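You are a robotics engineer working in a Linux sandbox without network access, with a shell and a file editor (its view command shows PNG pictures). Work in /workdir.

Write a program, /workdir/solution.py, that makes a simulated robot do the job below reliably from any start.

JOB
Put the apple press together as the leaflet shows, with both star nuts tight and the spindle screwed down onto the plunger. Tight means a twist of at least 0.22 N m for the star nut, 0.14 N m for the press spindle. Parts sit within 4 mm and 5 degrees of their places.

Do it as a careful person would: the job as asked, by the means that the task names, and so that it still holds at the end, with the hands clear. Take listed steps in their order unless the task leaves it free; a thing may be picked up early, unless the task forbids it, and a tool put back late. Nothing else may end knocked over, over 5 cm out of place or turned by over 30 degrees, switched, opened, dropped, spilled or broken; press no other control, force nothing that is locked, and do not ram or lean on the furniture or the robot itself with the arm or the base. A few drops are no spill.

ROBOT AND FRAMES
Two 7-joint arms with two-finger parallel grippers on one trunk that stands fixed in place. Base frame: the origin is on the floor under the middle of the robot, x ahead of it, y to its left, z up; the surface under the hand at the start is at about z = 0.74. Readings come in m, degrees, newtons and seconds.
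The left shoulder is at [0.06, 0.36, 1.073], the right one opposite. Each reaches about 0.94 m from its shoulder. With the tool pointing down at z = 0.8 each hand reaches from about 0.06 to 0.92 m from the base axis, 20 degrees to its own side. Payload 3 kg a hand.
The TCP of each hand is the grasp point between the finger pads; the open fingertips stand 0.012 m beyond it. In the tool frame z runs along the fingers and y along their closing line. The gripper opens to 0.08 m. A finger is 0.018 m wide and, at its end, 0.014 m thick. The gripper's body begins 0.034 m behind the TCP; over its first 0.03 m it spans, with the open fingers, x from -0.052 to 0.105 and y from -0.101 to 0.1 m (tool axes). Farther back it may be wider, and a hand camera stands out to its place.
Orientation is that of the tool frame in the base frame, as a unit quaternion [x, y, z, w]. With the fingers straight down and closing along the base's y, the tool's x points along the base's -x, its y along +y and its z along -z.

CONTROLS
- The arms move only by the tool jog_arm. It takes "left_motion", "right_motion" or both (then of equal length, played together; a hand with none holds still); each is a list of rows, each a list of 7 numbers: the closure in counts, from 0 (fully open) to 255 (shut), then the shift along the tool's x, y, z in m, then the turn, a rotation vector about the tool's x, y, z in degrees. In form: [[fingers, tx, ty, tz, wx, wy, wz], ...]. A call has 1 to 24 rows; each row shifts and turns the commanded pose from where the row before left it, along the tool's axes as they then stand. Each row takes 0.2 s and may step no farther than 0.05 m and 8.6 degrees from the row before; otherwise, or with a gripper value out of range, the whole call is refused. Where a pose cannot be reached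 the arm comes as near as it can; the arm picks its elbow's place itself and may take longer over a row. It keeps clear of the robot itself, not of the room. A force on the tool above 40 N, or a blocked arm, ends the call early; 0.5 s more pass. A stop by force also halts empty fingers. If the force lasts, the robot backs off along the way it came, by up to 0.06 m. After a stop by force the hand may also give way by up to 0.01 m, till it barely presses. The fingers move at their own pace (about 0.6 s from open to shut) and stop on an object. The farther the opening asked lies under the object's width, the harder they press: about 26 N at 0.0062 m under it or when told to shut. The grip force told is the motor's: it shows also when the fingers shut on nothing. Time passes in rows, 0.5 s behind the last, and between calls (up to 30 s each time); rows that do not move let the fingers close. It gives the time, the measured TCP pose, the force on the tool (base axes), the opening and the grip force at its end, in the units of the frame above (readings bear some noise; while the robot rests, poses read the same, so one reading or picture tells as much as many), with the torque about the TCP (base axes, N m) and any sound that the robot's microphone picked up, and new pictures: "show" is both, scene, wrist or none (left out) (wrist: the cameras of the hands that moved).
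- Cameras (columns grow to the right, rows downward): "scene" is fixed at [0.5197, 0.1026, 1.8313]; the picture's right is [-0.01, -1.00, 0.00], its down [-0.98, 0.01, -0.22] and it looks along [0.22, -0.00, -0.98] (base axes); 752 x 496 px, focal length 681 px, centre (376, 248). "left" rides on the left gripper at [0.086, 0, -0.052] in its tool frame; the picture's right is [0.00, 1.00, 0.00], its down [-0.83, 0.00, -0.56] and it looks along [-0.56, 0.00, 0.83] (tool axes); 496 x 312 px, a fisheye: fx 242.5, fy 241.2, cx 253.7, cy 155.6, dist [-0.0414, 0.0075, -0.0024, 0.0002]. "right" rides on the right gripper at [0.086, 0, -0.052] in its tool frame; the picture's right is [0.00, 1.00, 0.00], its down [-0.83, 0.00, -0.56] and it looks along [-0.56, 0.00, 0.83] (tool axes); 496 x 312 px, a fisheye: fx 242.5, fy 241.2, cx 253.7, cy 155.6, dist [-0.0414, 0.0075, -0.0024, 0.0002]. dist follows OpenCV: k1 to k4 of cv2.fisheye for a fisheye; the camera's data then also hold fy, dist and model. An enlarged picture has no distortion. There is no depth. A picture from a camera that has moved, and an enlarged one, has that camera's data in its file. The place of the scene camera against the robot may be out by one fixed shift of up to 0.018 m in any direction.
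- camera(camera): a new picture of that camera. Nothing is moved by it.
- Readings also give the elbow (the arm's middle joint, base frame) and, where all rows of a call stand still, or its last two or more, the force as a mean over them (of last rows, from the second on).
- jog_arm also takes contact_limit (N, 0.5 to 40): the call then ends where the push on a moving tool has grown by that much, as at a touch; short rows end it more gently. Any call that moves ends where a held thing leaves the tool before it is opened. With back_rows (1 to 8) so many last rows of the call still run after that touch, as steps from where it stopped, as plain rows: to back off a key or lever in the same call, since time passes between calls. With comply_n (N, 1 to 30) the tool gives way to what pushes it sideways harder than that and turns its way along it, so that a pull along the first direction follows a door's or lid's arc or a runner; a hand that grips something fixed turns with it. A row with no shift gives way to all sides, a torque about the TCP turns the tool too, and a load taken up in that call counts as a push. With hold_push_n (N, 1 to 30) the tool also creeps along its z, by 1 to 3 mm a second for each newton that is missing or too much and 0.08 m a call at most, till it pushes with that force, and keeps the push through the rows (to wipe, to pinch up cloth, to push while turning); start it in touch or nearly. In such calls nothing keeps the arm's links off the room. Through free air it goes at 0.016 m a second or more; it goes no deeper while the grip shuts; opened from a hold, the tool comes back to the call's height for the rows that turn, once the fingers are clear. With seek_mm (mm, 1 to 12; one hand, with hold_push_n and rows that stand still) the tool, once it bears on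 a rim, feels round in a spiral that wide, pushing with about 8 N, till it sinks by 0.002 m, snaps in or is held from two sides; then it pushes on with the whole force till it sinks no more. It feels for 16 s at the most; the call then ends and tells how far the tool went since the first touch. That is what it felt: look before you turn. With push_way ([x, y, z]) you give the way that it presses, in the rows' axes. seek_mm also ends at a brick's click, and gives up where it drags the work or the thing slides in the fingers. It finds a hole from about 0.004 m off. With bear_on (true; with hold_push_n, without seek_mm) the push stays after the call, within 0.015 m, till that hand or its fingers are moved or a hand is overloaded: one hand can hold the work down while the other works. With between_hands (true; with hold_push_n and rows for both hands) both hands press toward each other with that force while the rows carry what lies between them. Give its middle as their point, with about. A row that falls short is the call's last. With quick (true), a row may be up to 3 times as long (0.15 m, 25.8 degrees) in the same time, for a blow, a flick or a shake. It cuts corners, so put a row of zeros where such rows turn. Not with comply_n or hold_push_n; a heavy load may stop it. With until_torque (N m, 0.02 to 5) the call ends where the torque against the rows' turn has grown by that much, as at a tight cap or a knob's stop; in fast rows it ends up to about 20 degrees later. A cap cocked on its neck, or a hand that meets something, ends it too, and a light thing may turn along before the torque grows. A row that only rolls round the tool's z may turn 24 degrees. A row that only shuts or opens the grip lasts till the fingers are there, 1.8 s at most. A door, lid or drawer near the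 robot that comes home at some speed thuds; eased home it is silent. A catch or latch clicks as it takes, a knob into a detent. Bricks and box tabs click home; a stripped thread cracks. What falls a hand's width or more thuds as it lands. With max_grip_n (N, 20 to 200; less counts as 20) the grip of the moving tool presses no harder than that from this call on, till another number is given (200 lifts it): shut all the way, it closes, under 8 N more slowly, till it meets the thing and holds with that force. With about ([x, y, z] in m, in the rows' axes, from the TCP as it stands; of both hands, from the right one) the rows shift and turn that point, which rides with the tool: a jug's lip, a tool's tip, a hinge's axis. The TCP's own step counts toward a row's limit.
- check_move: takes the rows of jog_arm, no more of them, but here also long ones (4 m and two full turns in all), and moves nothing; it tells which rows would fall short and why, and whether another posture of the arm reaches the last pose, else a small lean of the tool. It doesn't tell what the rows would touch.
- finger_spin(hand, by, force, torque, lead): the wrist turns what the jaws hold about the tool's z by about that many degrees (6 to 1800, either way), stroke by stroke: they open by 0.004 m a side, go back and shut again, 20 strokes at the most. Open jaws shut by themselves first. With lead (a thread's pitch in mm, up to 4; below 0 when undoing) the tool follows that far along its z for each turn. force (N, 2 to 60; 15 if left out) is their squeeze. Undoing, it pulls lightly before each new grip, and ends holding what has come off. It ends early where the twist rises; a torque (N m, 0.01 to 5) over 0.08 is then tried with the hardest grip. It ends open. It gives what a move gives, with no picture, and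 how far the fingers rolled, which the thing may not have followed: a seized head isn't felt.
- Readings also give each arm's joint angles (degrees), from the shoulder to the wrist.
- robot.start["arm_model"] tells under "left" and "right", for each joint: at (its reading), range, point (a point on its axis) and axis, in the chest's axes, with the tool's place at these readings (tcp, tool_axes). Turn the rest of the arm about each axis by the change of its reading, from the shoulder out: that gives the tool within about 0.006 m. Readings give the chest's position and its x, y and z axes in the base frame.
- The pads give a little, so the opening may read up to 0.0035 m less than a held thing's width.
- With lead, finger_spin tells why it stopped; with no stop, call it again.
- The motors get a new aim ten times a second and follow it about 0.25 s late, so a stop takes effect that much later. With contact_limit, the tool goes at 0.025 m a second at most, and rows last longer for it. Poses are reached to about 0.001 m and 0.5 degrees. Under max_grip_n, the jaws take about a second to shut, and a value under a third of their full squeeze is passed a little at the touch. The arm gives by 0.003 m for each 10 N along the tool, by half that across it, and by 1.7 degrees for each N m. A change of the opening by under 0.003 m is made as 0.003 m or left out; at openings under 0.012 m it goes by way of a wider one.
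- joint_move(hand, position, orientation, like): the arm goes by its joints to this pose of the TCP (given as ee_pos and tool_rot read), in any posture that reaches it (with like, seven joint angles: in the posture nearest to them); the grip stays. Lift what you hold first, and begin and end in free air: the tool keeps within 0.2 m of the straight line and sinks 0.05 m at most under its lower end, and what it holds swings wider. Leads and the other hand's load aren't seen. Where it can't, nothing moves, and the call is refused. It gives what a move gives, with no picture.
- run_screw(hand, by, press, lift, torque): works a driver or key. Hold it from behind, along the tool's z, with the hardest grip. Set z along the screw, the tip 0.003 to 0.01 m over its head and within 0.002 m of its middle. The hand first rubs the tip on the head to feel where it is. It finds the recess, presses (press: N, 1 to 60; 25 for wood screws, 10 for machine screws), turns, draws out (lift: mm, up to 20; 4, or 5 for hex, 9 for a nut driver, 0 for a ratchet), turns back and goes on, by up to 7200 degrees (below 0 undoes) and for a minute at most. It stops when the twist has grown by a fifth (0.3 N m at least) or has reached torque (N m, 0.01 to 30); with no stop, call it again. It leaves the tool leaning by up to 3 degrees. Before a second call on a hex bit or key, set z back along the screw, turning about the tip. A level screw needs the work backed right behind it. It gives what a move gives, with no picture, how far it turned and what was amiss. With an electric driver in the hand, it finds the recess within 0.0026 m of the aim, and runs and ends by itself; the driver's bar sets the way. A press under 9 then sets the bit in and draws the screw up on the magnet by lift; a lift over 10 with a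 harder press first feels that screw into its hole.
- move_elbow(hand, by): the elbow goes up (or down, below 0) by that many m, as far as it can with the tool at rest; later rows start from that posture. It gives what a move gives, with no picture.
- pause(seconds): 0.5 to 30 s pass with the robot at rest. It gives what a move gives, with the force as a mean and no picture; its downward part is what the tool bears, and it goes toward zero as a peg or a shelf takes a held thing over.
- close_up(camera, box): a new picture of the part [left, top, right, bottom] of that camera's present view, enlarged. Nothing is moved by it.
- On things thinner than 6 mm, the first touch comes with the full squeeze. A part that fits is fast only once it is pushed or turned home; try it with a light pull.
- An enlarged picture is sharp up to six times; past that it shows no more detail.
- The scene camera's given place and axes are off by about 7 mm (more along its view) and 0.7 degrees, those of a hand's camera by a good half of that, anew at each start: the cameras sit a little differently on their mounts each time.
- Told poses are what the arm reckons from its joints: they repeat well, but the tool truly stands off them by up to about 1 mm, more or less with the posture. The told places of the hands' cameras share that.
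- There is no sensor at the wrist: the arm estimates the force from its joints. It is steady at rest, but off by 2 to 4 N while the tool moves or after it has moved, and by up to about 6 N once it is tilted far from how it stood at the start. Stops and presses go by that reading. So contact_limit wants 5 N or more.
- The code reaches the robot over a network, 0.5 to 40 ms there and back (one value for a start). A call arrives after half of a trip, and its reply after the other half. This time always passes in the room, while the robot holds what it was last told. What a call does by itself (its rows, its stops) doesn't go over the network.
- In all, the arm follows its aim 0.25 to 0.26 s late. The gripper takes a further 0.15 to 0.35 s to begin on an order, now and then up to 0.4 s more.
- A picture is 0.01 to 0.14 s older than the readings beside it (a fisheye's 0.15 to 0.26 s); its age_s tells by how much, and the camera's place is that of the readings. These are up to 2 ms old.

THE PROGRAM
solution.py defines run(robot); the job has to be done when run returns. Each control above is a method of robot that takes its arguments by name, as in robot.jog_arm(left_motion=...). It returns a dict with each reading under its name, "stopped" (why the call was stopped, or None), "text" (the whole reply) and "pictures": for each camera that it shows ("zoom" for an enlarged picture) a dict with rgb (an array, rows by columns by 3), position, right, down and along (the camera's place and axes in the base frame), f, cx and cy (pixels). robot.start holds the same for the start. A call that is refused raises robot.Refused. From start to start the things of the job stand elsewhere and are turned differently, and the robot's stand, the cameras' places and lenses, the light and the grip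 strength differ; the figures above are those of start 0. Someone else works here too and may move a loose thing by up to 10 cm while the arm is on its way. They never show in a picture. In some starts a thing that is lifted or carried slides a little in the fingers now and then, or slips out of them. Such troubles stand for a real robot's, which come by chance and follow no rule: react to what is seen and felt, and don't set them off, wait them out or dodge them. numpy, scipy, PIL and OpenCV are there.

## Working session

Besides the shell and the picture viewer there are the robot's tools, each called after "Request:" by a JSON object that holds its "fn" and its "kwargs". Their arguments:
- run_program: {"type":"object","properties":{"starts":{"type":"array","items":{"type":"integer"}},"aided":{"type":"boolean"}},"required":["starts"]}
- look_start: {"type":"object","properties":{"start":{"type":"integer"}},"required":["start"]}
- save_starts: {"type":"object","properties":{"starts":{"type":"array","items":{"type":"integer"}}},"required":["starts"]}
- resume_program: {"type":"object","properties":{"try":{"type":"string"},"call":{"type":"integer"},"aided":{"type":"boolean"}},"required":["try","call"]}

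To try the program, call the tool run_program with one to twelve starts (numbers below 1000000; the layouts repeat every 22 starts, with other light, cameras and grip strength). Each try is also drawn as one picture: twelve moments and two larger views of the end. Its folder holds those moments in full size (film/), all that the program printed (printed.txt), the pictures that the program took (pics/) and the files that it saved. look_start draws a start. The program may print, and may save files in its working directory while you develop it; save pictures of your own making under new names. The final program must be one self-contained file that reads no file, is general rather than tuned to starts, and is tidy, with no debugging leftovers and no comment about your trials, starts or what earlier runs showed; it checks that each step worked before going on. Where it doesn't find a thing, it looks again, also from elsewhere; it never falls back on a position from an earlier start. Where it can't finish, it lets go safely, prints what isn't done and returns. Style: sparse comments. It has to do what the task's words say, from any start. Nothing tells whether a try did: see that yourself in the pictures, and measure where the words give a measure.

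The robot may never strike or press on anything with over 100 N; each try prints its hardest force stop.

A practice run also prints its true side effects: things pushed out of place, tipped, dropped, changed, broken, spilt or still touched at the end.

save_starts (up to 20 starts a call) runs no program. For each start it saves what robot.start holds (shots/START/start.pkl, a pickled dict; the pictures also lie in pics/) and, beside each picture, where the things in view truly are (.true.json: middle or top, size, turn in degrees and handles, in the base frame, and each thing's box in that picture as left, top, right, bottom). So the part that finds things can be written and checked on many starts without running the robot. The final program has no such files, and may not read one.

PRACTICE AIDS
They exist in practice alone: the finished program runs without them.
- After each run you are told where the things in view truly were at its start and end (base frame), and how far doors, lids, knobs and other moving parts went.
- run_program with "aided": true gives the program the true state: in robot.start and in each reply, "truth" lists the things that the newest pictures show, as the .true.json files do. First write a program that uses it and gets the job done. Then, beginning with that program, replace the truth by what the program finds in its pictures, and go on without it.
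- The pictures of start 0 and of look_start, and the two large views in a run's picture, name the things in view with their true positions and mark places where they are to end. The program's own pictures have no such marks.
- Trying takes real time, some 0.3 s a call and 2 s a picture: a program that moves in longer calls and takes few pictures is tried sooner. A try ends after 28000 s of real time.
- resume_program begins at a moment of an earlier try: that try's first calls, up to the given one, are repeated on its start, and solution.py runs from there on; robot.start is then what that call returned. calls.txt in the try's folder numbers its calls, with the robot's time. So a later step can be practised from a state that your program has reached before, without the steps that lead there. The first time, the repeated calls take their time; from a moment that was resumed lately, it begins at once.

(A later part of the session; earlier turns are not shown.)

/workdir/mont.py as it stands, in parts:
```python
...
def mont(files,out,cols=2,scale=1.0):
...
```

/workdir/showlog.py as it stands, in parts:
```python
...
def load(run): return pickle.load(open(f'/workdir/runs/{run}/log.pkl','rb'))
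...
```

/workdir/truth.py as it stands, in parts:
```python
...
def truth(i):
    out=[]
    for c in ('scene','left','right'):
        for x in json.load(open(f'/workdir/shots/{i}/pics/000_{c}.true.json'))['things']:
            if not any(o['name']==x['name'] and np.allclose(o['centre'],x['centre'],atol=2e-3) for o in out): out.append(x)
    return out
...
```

```bash
cd /workdir; ls; ls src runs v | head -100; cat src/xlib.py
```

```text
mont.py
pics
runs
shots
showlog.py
solution.py
src
start0
truth.py
v
runs:
003_start2
004_start10
005_start2
006_start2
007_start2
008_start2
009_start2
010_start2
011_start2
012_start2
013_start2
014_start2
015_start2
016_start2
017_start2
018_start2
019_start2
020_start1
021_start0
021_start10
021_start11
021_start12
021_start13
021_start3
021_start4
021_start5
021_start6
021_start7
021_start8
021_start9

src:
e1.py
e2.py
e3.py
e3b.py
e4.py
e5.py
e6.py
e7.py
e8.py
e9.py
xlib.py

v:
a.png
b.png
m0.png
m1.png
m2.png
m3.png
import numpy as np, cv2, pickle, time
from scipy.spatial.transform import Rotation as Rot
np.set_printoptions(precision=4, suppress=True, linewidth=200)
DOWN=np.diag([-1.,1,-1])
def rz(d): return Rot.from_euler('z',d,degrees=True).as_matrix()
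def ry(d): return Rot.from_euler('y',d,degrees=True).as_matrix()
def rx(d): return Rot.from_euler('x',d,degrees=True).as_matrix()
def orient(yaw=0,tilt=0,roll=0):
    "fingers lean by tilt toward heading yaw; roll about tool z (0: camera on the near side)"
    return rz(yaw)@ry(-tilt)@DOWN@rz(roll)
LOG=[]
class Arm:
    def __init__(s,robot,name):
        s.r=robot; s.n=name; s.g=0; s.take(robot.start); s.sync()
        w=robot.start[name+'_width']
        s.g=255 if robot.start[name+'_finger_force']>5 else int(round((0.08-w)/0.08*255))
        s.g=max(s.g,0)
    def take(s,d):
        s.d=d; n=s.n
        s.p=np.array(d[n+'_ee_pos']); s.R=Rot.from_quat(d[n+'_tool_rot']).as_matrix()
        s.F=np.array(d[n+'_ft_force']); s.M=np.array(d[n+'_moment']); s.w=d[n+'_width']; s.q=np.array(d[n+'_joint angles']); s.ff=d[n+'_finger_force']
    def sync(s): s.cp=s.p.copy(); s.cR=s.R.copy()
    def rep(s,tag=''):
        f=lambda v,n=1: ','.join(f'{x:.{n}f}' for x in v)
        print(f"[{s.n[0]}] {tag} t={s.d['time']} p={f(s.p*1000)} e={f((s.p-s.cp)*1000)} re={f(np.degrees(Rot.from_matrix(s.R@s.cR.T).as_rotvec()))} F={f(s.F)} M={f(s.M,2)} w={s.w*1000:.1f} ff={s.ff}"+(f" q={f(s.q,0)}" if tag in('go','jmove') else '')+(f" STOP" if s.d['stopped'] else ''))
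        extra=[l for l in s.d['text'].split('\n') if not l.startswith(('left_','right_','time','chest','truth','left joints','right joints'))]
        extra=[e for e in extra if 'changed by as much as was asked' not in e]
        if extra: print('     ',extra)
    def rows(s,p,R,step=0.04,turn=8,p0=None,R0=None):
        p0=s.p if p0 is None else p0; R0=s.R if R0 is None else R0
        rv=Rot.from_matrix(R0.T@R).as_rotvec()
        n=int(max(1,np.ceil(np.linalg.norm(p-p0)/step),np.ceil(np.degrees(np.linalg.norm(rv))/turn)))
        out=[]
        for i in range(n):
            Ri=R0@Rot.from_rotvec(rv*i/n).as_matrix()
            out.append([s.g,*(Ri.T@(p-p0)/n),*np.degrees(rv/n)])
        return [[int(r[0])]+[float(v) for v in r[1:]] for r in out]
    def jog(s,rows,tag='',**kw):
        for i in range(0,len(rows),24):
            s.take(s.r.jog_arm(**{s.n+'_motion':rows[i:i+24]},**kw))
            if s.d['stopped']: break
        if tag is not None: s.rep(tag)
        return s.d['stopped']
    def go(s,p,R=None,step=0.04,turn=8,tag='go',**kw):
        p=np.array(p,float); R=s.cR if R is None else R
        rows=s.rows(p,R,step,turn,s.cp,s.cR); p0=s.cp; s.cp=p; s.cR=R
        st=s.jog(rows,tag,**kw)
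        if st:
            u=(p-p0)/max(np.linalg.norm(p-p0),1e-9); s.cp=p0+u*((s.p-p0)@u)
        return st
    def jmove(s,p,R,like=None):
        kw={} if like is None else {'like':list(like)}
        s.cp=np.array(p,float); s.cR=R
        s.take(s.r.joint_move(hand=s.n,position=[float(v) for v in p],orientation=[float(v) for v in Rot.from_matrix(R).as_quat()],**kw)); s.rep('jmove')
    def grip(s,w,**kw):
        s.g=int(np.clip(round((0.08-w)/0.08*255),0,255))
        return s.jog([[s.g,0,0,0,0,0,0]],'grip',**kw)
    def check(s,p,R):
        rows=s.rows(np.array(p,float),R,10,720)
        t=s.r.check_move(**{s.n+'_motion':rows})['text']; print('check',p,t)
    def snap(s,tag,box=None):
        d=s.r.camera(camera=s.n) if box is None else s.r.close_up(camera=s.n,box=[float(b) for b in box])
        pic=list(d['pictures'].values())[0]
        LOG.append(dict(tag=tag,hand=s.n,p=s.p.copy(),R=s.R.copy(),w=s.w,q=s.q.copy(),pic=pic,truth=d.get('truth')))
        return pic
    def zoom(s,tag,P,half=45):
        c=s.p+s.R@[0.086,0,-0.052]; A=s.R@np.array([[0,1,0],[-0.8274,0,-0.5615],[-0.5615,0,0.8274]]).T
        v=A.T@(np.array(P)-c); r=np.hypot(v[0],v[1]); th=np.arctan2(r,v[2]); td=th*(1-0.0414*th**2+0.0075*th**4)
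        u=253.7+242.5*td*v[0]/r; w=155.6+241.2*td*v[1]/r
        return s.snap(tag,[max(u-half,0),max(w-half,0),min(u+half,496),min(w+half,312)])
def scene_zoom(robot,P,half=50,cam=None):
    c=cam or robot.camera(camera='scene')['pictures']['scene']
    v=np.array(P)-c['position']; u=c['cx']+c['f']*v@c['right']/(v@c['along']); w=c['cy']+c['f']*v@c['down']/(v@c['along'])
    d=robot.close_up(camera='scene',box=[float(u-half*1.5),float(w-half),float(u+half*1.5),float(w+half)])
    return d
def save(): pickle.dump(LOG,open('log.pkl','wb'))
def things(d,name): return [t for t in d['truth'] if t['name']==name]

def tr(robot,name):
    d=robot.camera(camera='scene')
    print('   truth',[(t['centre'],t['tilt'],t['yaw'],t['foot_top_z']) for t in d.get('truth',[]) if t['name']==name])
    return [t for t in d.get('truth',[]) if t['name']==name]
def probe(A,p0,offs,depth=0.012,lim=5):
    out=[]
    for o in offs:
        p=p0+[o[0]/1000,o[1]/1000,0]
        A.go(p,tag=None); a=A.p.copy()
        st=A.go(p-[0,0,depth],step=0.002,contact_limit=lim,tag=None)
        print('probe',o,'at',((a-p0)*1000).round(1),'->',((A.p-p0)*1000).round(1),'F',A.F,'STOP' if st else 'in')
        A.go(p,step=0.01,tag=None)
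def settle(A,p,tol=0.0004,n=6):
    p=np.array(p,float); A.go(p,tag=None)
    for i in range(n):
        e=p-A.p
        if np.hypot(e[0],e[1])<tol: break
        A.go(A.cp+e*[0.7,0.7,0.3],tag=None)
def pmap(A,p0,offs,depth=0.012,lim=5):
    ins=[]; outs=[]
    for o in offs:
        p=p0+[o[0]/1000,o[1]/1000,0]
        A.go(p,tag=None)
        st=A.go(p-[0,0,depth],step=0.003,contact_limit=lim,tag=None)
        (outs if st else ins).append(tuple(float(x) for x in ((A.p-p0)*1000).round(1)))
        A.go(p,step=0.01,tag=None)
    print('IN ',ins); print('OUT',outs)
    return np.array(ins)/1000
def insert(A,p0,depth,test=0.012,step=0.01,lim=8):
    for o in [(0,0),(1.5,0),(-1.5,0),(0,1.5),(0,-1.5),(1.5,1.5),(-1.5,1.5),(1.5,-1.5),(-1.5,-1.5)]:
        p=p0+[o[0]/1000,o[1]/1000,0]
        A.go(p,tag=None)
        st=A.go(p-[0,0,test],step=0.003,contact_limit=5,tag=None)
        print('try',o,((A.p-p0)*1000).round(1),st is not None)
        if not st:
            A.go(p-[0,0,depth],step=step,contact_limit=lim); return True
    raise SystemExit
def spin(A,**kw):
    A.take(A.r.finger_spin(hand=A.n,**kw)); A.sync(); A.rep('spin '+str(kw)); A.g=int(round((0.08-A.w)/0.08*255))
SH={'left':np.array([0.06,0.36,1.073]),'right':np.array([0.06,-0.36,1.073])}
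def swing(z):
    ax=np.cross([0,0,-1.],z); s=np.linalg.norm(ax)
    return Rot.from_rotvec(ax/max(s,1e-12)*np.arctan2(s,-z[2])).as_matrix()
def psi_of(n,p,R):
    M=DOWN.T@swing(R[:,2]).T@R; psi=np.degrees(np.arctan2(M[1,0],M[0,0]))
    az=np.degrees(np.arctan2(p[1]-SH[n][1],p[0]-SH[n][0])); mid=(45 if n=='left' else -45)-az
    return (psi-mid+180)%360-180+mid
def fly(A,p,R,tag='go',step=0.04):
    p=np.array(p,float); a=psi_of(A.n,A.cp,A.cR); b=psi_of(A.n,p,R)
    s0=Rot.from_matrix(swing(A.cR[:,2])).as_rotvec(); s1=Rot.from_matrix(swing(R[:,2])).as_rotvec()
    n=int(max(1,np.ceil(np.linalg.norm(p-A.cp)/step),np.ceil((abs(a-b)+np.degrees(np.linalg.norm(s1-s0)))/8)))
    rows=[]; q,Q=A.cp,A.cR
    for i in range(1,n+1):
        t=i/n; pi=A.cp+(p-A.cp)*t; Ri=Rot.from_rotvec(s0+(s1-s0)*t).as_matrix()@DOWN@rz(a+(b-a)*t)
        rows.append([A.g]+[float(v) for v in (*(Q.T@(pi-q)),*np.degrees(Rot.from_matrix(Q.T@Ri).as_rotvec()))]); q,Q=pi,Ri
    rows.append([A.g,0,0,0,0,0,0])
    A.cp,A.cR=p,R
    return A.jog(rows,tag)
def aim(T,d,R):
    return np.array(T)-R@(np.array([0.086,0,-0.052])+d*np.array([-0.5615,0,0.8274]))
```

```bash
cd /workdir; cat src/e9.py; cat showlog.py; cat truth.py; cat mont.py
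```

```text
import json
def now(A,name,near):
    c=[t for t in A.d.get('truth',[]) if t['name']==name]
    return min(c,key=lambda t:np.linalg.norm(np.array(t['centre'])-near)) if c else None
def carry(A,name,c,Rg,g,w,path):
    A.g=int((0.08-w)/0.08*255)
    fly(A,[min(c[0]+g[0],0.8),c[1]+g[1],1.02],Rg,None)
    A.go(c+g-Rg[:,2]*0.07,tag=None); A.snap(name+' pre'); 
    t=[t for t in LOG[-1]['truth'] if t['name']==name]
    t=min(t,key=lambda t:np.linalg.norm(np.array(t['centre'])[:2]-c[:2])); c2=np.array(t['centre'][:2]+[0.74])
    if np.linalg.norm(c2-c)>0.003: print('MOVED',name,c,c2,t); c=c2;  A.go(c+g-Rg[:,2]*0.07,tag=None)
    A.zoom(name+' pre',t['centre'],90)
    if A.go(c+g,step=0.01,contact_limit=8,tag=None): print('BLOCKED',name,now(A,name,c)); A.go([min(c[0]+g[0],0.8),c[1]+g[1],1.02],tag=None); return
    t=now(A,name,t['centre']); 
    if np.linalg.norm(np.array(t['centre'])[:2]-c[:2])>0.003: print('MOVED LATE',name,c,t)
    A.jog([[255,0,0,0,0,0,0]],None); A.g=255; t0=now(A,name,t['centre']); off=np.array(t0['centre'])-A.p; last=np.zeros(3); lt=t0['tilt']; T0=A.d['time']; w0=A.w; ff=A.ff
    pts=[c+g+[0,0,0.06]]+[np.array(p) for p in path]; pts=pts+[None]*3+pts[::-1]
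    for k,p in enumerate(pts):
        if p is None: A.jog([[255,0,0,0,0,0,0.]]*5,None)
        else: A.go(p,tag=None,step=0.01 if k==0 else 0.04)
        t=now(A,name,A.p+off); e=np.array(t['centre'])-A.p-off
        if np.linalg.norm(e-last)>0.003 or abs(t['tilt']-lt)>2 or A.d['stopped']:
            print('SLIP',name,'leg',k,'dt %.1f'%(A.d['time']-T0),(e*1000).round(0),'tilt',t['tilt'],'yaw',t['yaw']-t0['yaw'],'w',w0,A.w,'p',A.p,A.d['stopped'],[l for l in A.d['text'].split('\n') if 'heard' in l]); last=e; lt=t['tilt']; A.snap(name+' slip')
            if np.linalg.norm(e)>0.05 or A.w<0.002:
                A.sync(); A.go([A.p[0],A.p[1],1.05],tag=None); A.snap('dropped'); print('   ends',now(A,name,t['centre'])); return
        if k==len(path): A.snap(name+' held')
    A.go(c+g-last*[1,1,1]-[0,0,0.003],step=0.005,contact_limit=6,tag=None)
    A.g=int((0.08-w)/0.08*255); A.jog([[A.g,0,0,0,0,0,0]],None)
    A.go(A.cp-Rg[:,2]*0.05,tag=None); A.go([min(A.cp[0],0.8),A.cp[1],1.02],tag=None)
    print('ok',name,'ff',ff,'w',w0)
def run(robot):
    L=Arm(robot,'left'); R=Arm(robot,'right')
    fly(L,[0.58,0.36,1.14],orient(),None); fly(R,[0.58,-0.17,1.14],orient(),None)
    for A in (L,R): A.snap('survey'); A.snap('surveyz',[103,5,403,305])
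    T=LOG[0]['truth']+LOG[2]['truth']
    b=[0.77,0.11,0.79]
    fly(R,[0.55,-0.4,1.08],orient(),None)
    for d,o in ((0.34,(0,0,0)),(0.34,(-90,0,0)),(0.3,(0,34,180)),(0.34,(45,5,0)),(0.36,(-25,20,0))):
        fly(L,aim(b,d,orient(*o)),orient(*o),None); L.snap('cal'); L.snap('calz',[118,20,388,290])
        if np.linalg.norm(L.p-L.cp)>0.003: L.rep('go')
    fly(L,[0.55,0.45,1.08],orient(),None)
    for d,o in ((0.34,(30,0,0)),(0.35,(85,10,0)),(0.3,(35,34,180)),(0.34,(-15,10,0)),(0.38,(40,22,0))):
        fly(R,aim(b,d,orient(*o)),orient(*o),None); R.snap('cal'); R.snap('calz',[118,20,388,290])
        if np.linalg.norm(R.p-R.cp)>0.003: R.rep('go')
    fly(R,[0.55,-0.4,1.08],orient(),None)
    def pos(n,k=0):
        u=[]
        for t in T:
            if t['name']==n and t['centre'] not in [x['centre'] for x in u]: u.append(t)
        t=sorted(u,key=lambda t:t['centre'][0])[k]; return np.array(t['centre'][:2]+[0.74]),t['yaw']
    c,_=pos('juice dish'); carry(L,'juice dish',c,orient(0,20,90),np.array([-0.0765,0,0.023]),0.033,[[0.57,0.25,0.83],[0.57,0.11,0.83],[0.693,0.11,0.83]])
    c,_=pos('slatted cage'); carry(L,'slatted cage',c,orient(0,0,90),np.array([-0.0505,0,0.072]),0.036,[[0.6,0.5,0.88],[0.6,0.11,0.88],[0.72,0.11,0.88]])
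    c,_=pos('press plunger'); carry(L,'press plunger',c,orient(0,10,0),np.array([0,0,0.097]),0.07,[[c[0]-0.03,c[1],0.97],[0.68,0.3,0.97],[0.68,0.11,0.97],[0.77,0.11,0.97]])
    fly(L,[0.55,0.45,1.08],orient(),None)
    c,y=pos('cross beam'); carry(R,'cross beam',c,orient(y+180),np.array([0,0,0.0145]),0.06,[[0.62,-0.05,0.97],[0.7,0.0,0.97],[0.7,0.05,0.96]])
    c,y=pos('star nut'); carry(R,'star nut',c,orient(0),np.array([0,0,0.0145]),0.056,[[c[0],c[1],0.97],[0.7,0.0,0.97],[0.75,0.0,0.96]])
    c,y=pos('spacer tube'); carry(R,'spacer tube',c,orient(y+90,50),np.array([0,0,0.16]),0.045,[[c[0]-0.02,c[1],1.06],[0.77,0.0,1.06]])
    c,y=pos('press spindle'); carry(R,'press spindle',c,orient(y+90,30),np.array([0,0,0.09]),0.08,[[c[0]-0.02,c[1],1.04],[0.77,0.1,1.04]])
    save()
import sys,pickle,cv2,re
from mont import mont
def load(run): return pickle.load(open(f'/workdir/runs/{run}/log.pkl','rb'))
if __name__=='__main__':
    L=load(sys.argv[1]); ims=[l['pic']['rgb'][...,::-1].copy() for l in L if re.fullmatch(sys.argv[2],l['tag'])]
    mont(ims,'v/a.png',int(sys.argv[3]),float(sys.argv[4]))
import json,glob,numpy as np
def truth(i):
    out=[]
    for c in ('scene','left','right'):
        for x in json.load(open(f'/workdir/shots/{i}/pics/000_{c}.true.json'))['things']:
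            if not any(o['name']==x['name'] and np.allclose(o['centre'],x['centre'],atol=2e-3) for o in out): out.append(x)
    return out
if __name__=='__main__':
    from collections import defaultdict
    D=defaultdict(list)
    for i in range(40):
        t=truth(i)
        for x in t: D[x['name']].append(x['centre']+[x['yaw']]+x['size'])
        print(i,' '.join(f"{x['name'].split()[-1][:4]}({x['centre'][0]:.3f},{x['centre'][1]:.3f},{x['yaw']:.0f})" for x in sorted(t,key=lambda x:x['name']) if x['name'] not in('spacer tube','press spindle')))
    np.set_printoptions(suppress=True,linewidth=200)
    for k,v in D.items():
        v=np.array(v); print(k,len(v),v.min(0),v.max(0))
import sys,cv2,numpy as np
def mont(files,out,cols=2,scale=1.0):
    ims=[cv2.imread(f) if isinstance(f,str) else f for f in files]
    if scale!=1: ims=[cv2.resize(i,None,fx=scale,fy=scale,interpolation=cv2.INTER_AREA if scale<1 else cv2.INTER_CUBIC) for i in ims]
    h=max(i.shape[0] for i in ims); w=max(i.shape[1] for i in ims)
    rows=(len(ims)+cols-1)//cols
    M=np.zeros((rows*h,cols*w,3),np.uint8)
    for k,i in enumerate(ims):
        M[k//cols*h:k//cols*h+i.shape[0],k%cols*w:k%cols*w+i.shape[1]]=i
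    cv2.imwrite(out,M)
if __name__=='__main__':
    mont(sys.argv[4:],sys.argv[1],int(sys.argv[2]),float(sys.argv[3]))
```

```bash
cd /workdir; python3 - <<'E'
from showlog import load
from mont import mont
ims=[]
for s in (0,3,4,5):
    L=load(f'021_start{s}')
    ims+= [l['pic']['rgb'][...,::-1].copy() for l in L if l['tag']=='surveyz']
mont(ims,'v/a.png',4,1.0)
L=load('021_start0')
ims=[l['pic']['rgb'][...,::-1].copy() for l in L if l['tag']=='calz']
mont(ims,'v/b.png',4,1.0)
print([ (l['tag'],l['hand']) for l in L])
print({k:(v if k!='rgb' else v.shape) for k,v in L[0]['pic'].items()})
print({k:(v if k!='rgb' else v.shape) for k,v in L[1]['pic'].items()})
print(L[1]['truth'])
E
```

```text
[('survey', 'left'), ('surveyz', 'left'), ('survey', 'right'), ('surveyz', 'right'), ('cal', 'left'), ('calz', 'left'), ('cal', 'left'), ('calz', 'left'), ('cal', 'left'), ('calz', 'left'), ('cal', 'left'), ('calz', 'left'), ('cal', 'left'), ('calz', 'left'), ('cal', 'right'), ('calz', 'right'), ('cal', 'right'), ('calz', 'right'), ('cal', 'right'), ('calz', 'right'), ('cal', 'right'), ('calz', 'right'), ('cal', 'right'), ('calz', 'right'), ('juice dish pre', 'left'), ('juice dish pre', 'left'), ('slatted cage pre', 'left'), ('slatted cage pre', 'left'), ('slatted cage held', 'left'), ('press plunger pre', 'left'), ('press plunger pre', 'left'), ('press plunger held', 'left'), ('cross beam pre', 'right'), ('cross beam pre', 'right'), ('cross beam held', 'right'), ('star nut pre', 'right'), ('star nut pre', 'right'), ('star nut held', 'right'), ('spacer tube pre', 'right'), ('spacer tube pre', 'right'), ('spacer tube held', 'right'), ('press spindle pre', 'right'), ('press spindle pre', 'right'), ('press spindle held', 'right')]
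{'position': array([0.4939, 0.3599, 1.1926]), 'right': array([ 1.5e-03,  1.0e+00, -4.0e-04]), 'down': array([ 0.8275, -0.001 ,  0.5615]), 'along': array([ 0.5615, -0.0012, -0.8275]), 'f': 242.5, 'cx': 253.7, 'cy': 155.6, 'fy': 241.2, 'dist': array([-0.0414,  0.0075, -0.0024,  0.0002]), 'model': 'fisheye', 'age_s': 0.199, 'rgb': (312, 496, 3)}
{'position': array([0.494 , 0.3598, 1.1926]), 'right': array([ 1.5e-03,  1.0e+00, -4.0e-04]), 'down': array([ 0.8275, -0.001 ,  0.5615]), 'along': array([ 0.5615, -0.0012, -0.8275]), 'f': 274.5, 'cx': 249.5, 'cy': 249.4, 'age_s': 0.186, 'rgb': (496, 496, 3)}
[{'name': 'juice dish', 'centre': [0.668, 0.342, 0.755], 'size': [0.16, 0.16, 0.031], 'yaw': -94.0, 'tilt': 0, 'foot_top_z': [0.74, 0.771]}, {'name': 'slatted cage', 'centre': [0.823, 0.479, 0.782], 'size': [0.111, 0.111, 0.085], 'yaw': -90.0, 'tilt': 0, 'foot_top_z': [0.74, 0.825]}, {'name': 'press plunger', 'centre': [0.824, 0.348, 0.798], 'size': [0.088, 0.088, 0.116], 'yaw': -106.0, 'tilt': 0, 'foot_top_z': [0.74, 0.856], 'handles': [[0.824, 0.348, 0.84]]}, {'name': 'spacer tube', 'centre': [0.9, -0.151, 0.851], 'size': [0.021, 0.021, 0.133], 'yaw': -114.0, 'tilt': 0, 'foot_top_z': [0.785, 0.918]}, {'name': 'spacer tube', 'centre': [0.873, -0.21, 0.851], 'size': [0.021, 0.021, 0.133], 'yaw': -114.0, 'tilt': 0, 'foot_top_z': [0.785, 0.918]}, {'name': 'cross beam', 'centre': [0.616, -0.179, 0.755], 'size': [0.244, 0.036, 0.03], 'yaw': -102.0, 'tilt': 0, 'foot_top_z': [0.74, 0.77]}, {'name': 'star nut', 'centre': [0.737, -0.125, 0.751], 'size': [0.036, 0.036, 0.022], 'yaw': -65.0, 'tilt': 0, 'foot_top_z': [0.74, 0.762]}, {'name': 'star nut', 'centre': [0.706, -0.224, 0.751], 'size': [0.036, 0.036, 0.022], 'yaw': -56.0, 'tilt': 0, 'foot_top_z': [0.74, 0.762]}, {'name': 'press spindle',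 'centre': [0.839, -0.287, 0.792], 'size': [0.053, 0.053, 0.096], 'yaw': -114.0, 'tilt': 0, 'foot_top_z': [0.744, 0.84]}]
```

View /workdir/v/a.png

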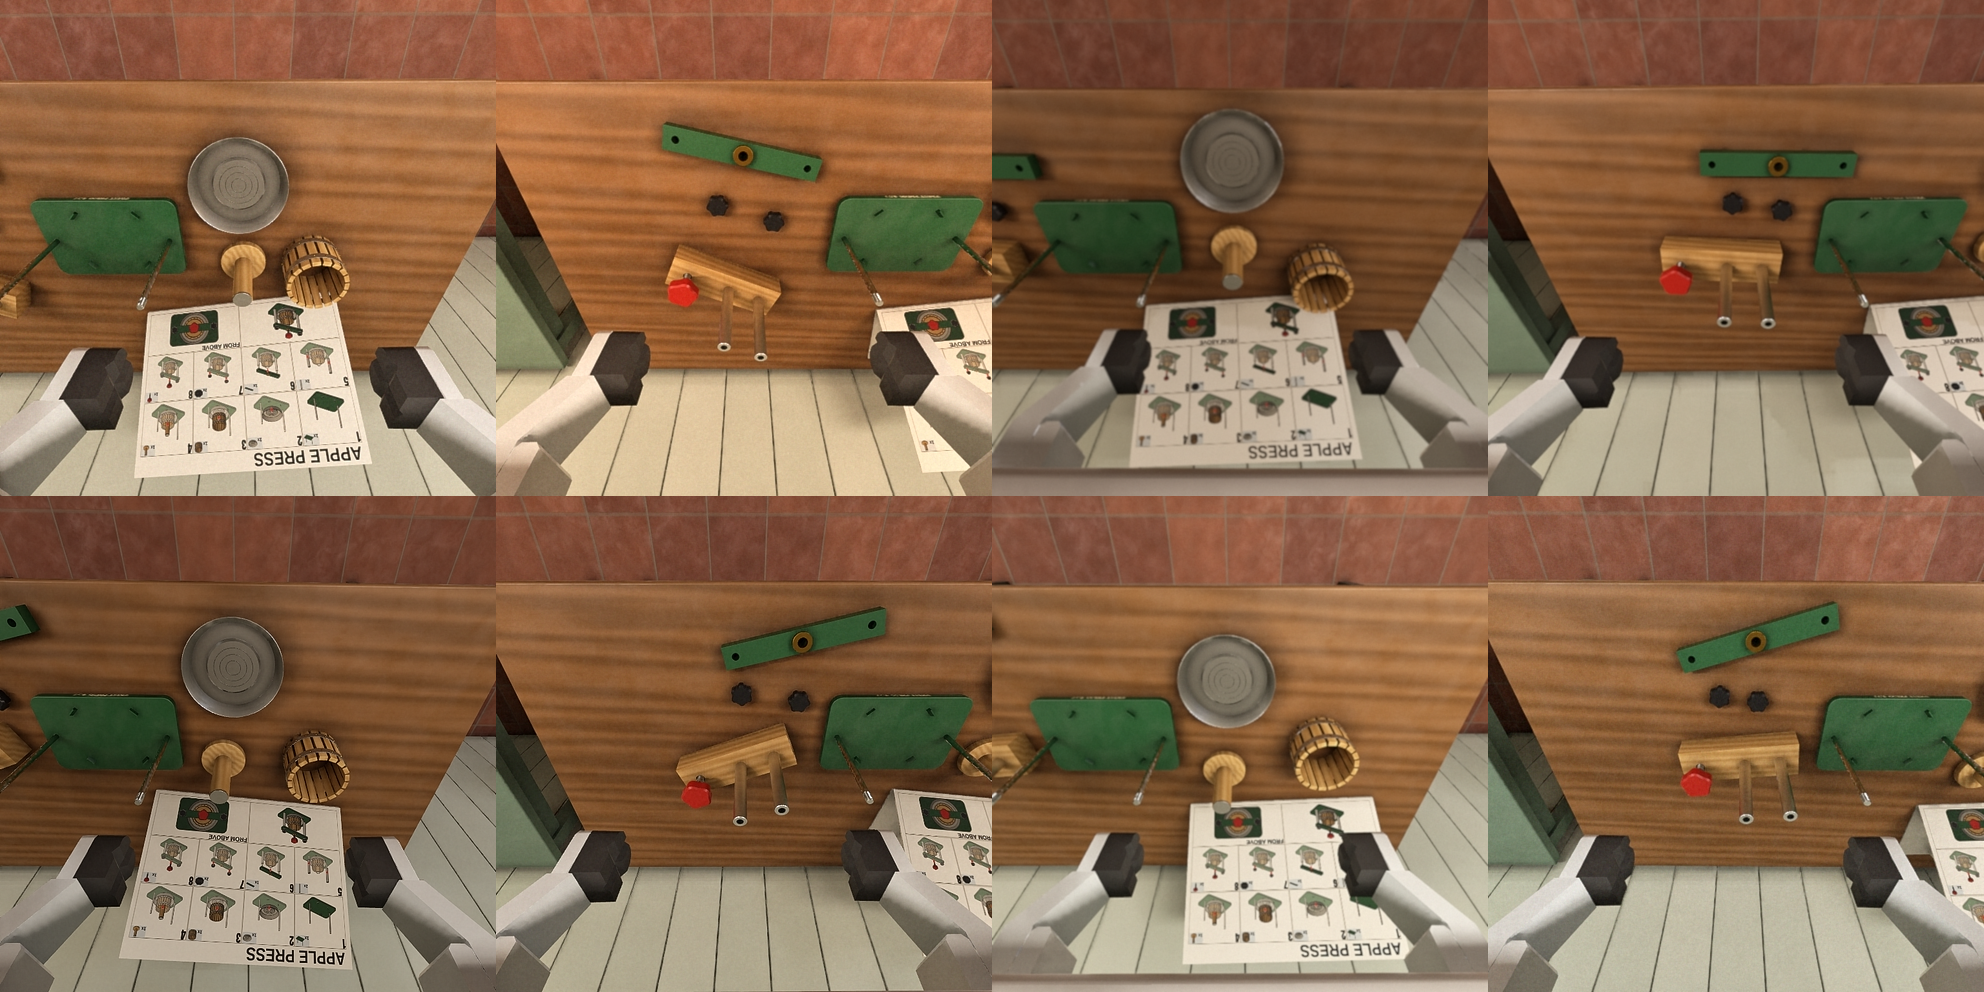

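View /workdir/v/b.png

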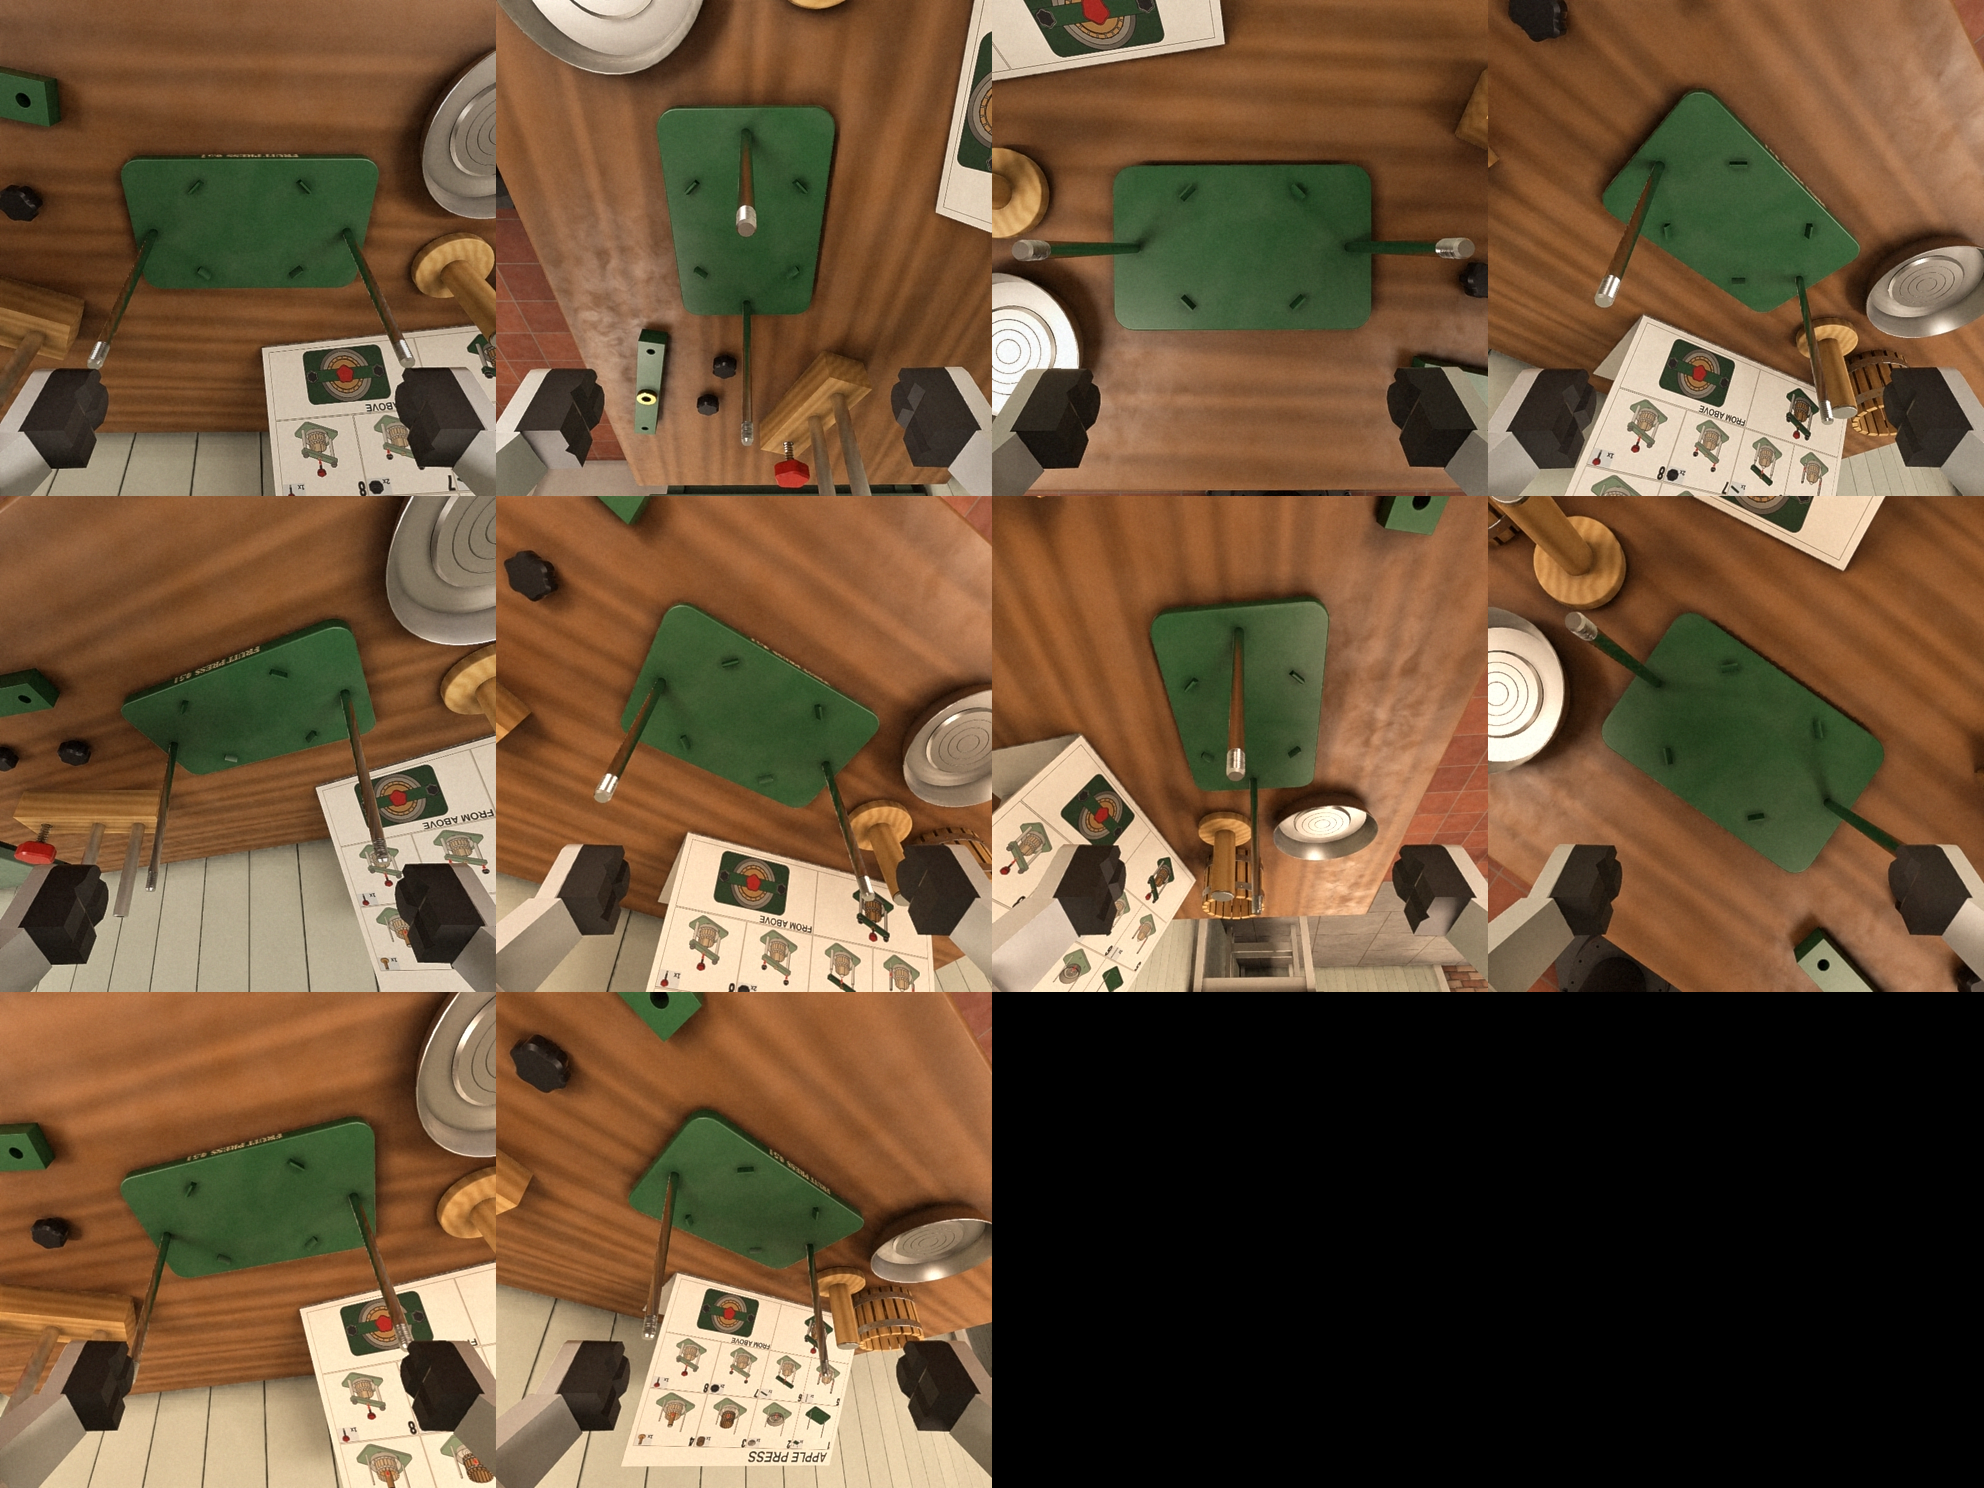

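```bash
cd /workdir; python3 - <<'E'
from showlog import load
from mont import mont
L=load('021_start0')
ims=[l['pic']['rgb'][...,::-1].copy() for l in L if l['tag'].endswith('pre') and 'dist' not in l['pic']]
mont(ims,'v/a.png',4,1.0)
ims=[l['pic']['rgb'][...,::-1].copy() for l in L if l['tag'].endswith('held')]
mont(ims,'v/b.png',3,1.0)
import pickle,numpy as np
s=pickle.load(open('shots/0/start.pkl','rb'))
for k,v in s['arm_model']['left'].items(): print(k,v)
from truth import truth
print([(t['centre'],t['yaw'],t['size']) for i in range(22) for t in truth(i) if 'leaf' in t['name']])
print([t['name'] for t in truth(0)])
E
```

```text
at [4.76, -15.05, 5.69, 138.49, 1.74, 56.53, 9.28]
range [[-164.0, 164.0], [-99.0, 99.0], [-164.0, 164.0], [6.0, 174.0], [-164.0, 164.0], [-33.0, 179.0], [-209.0, 119.0]]
point [[0.06, 0.36, 0.0], [0.06, 0.36, 0.0], [-0.0218, 0.3668, 0.3052], [0.0565, 0.3521, 0.3265], [0.4171, 0.2906, 0.1833], [0.4171, 0.2906, 0.1833], [0.5039, 0.2765, 0.0763]]
axis [[0.0, 0.0, -1.0], [0.0829, 0.9966, 0.0], [0.2588, -0.0215, -0.9657], [0.1779, 0.9837, 0.0257], [-0.823, 0.1344, 0.5518], [0.1615, 0.9869, 0.0004], [0.0003, -0.0005, 1.0]]
slides [False, False, False, False, False, False, False]
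tcp [0.5039, 0.2765, -0.0237]
tool_axes [[-1.0, 0.0002, 0.0004], [0.0002, 1.0, 0.0005], [-0.0003, 0.0005, -1.0]]
[]
['juice dish', 'slatted cage', 'press plunger', 'spacer tube', 'spacer tube', 'cross beam', 'star nut', 'star nut', 'press spindle', 'peg block', 'apple press base']
```

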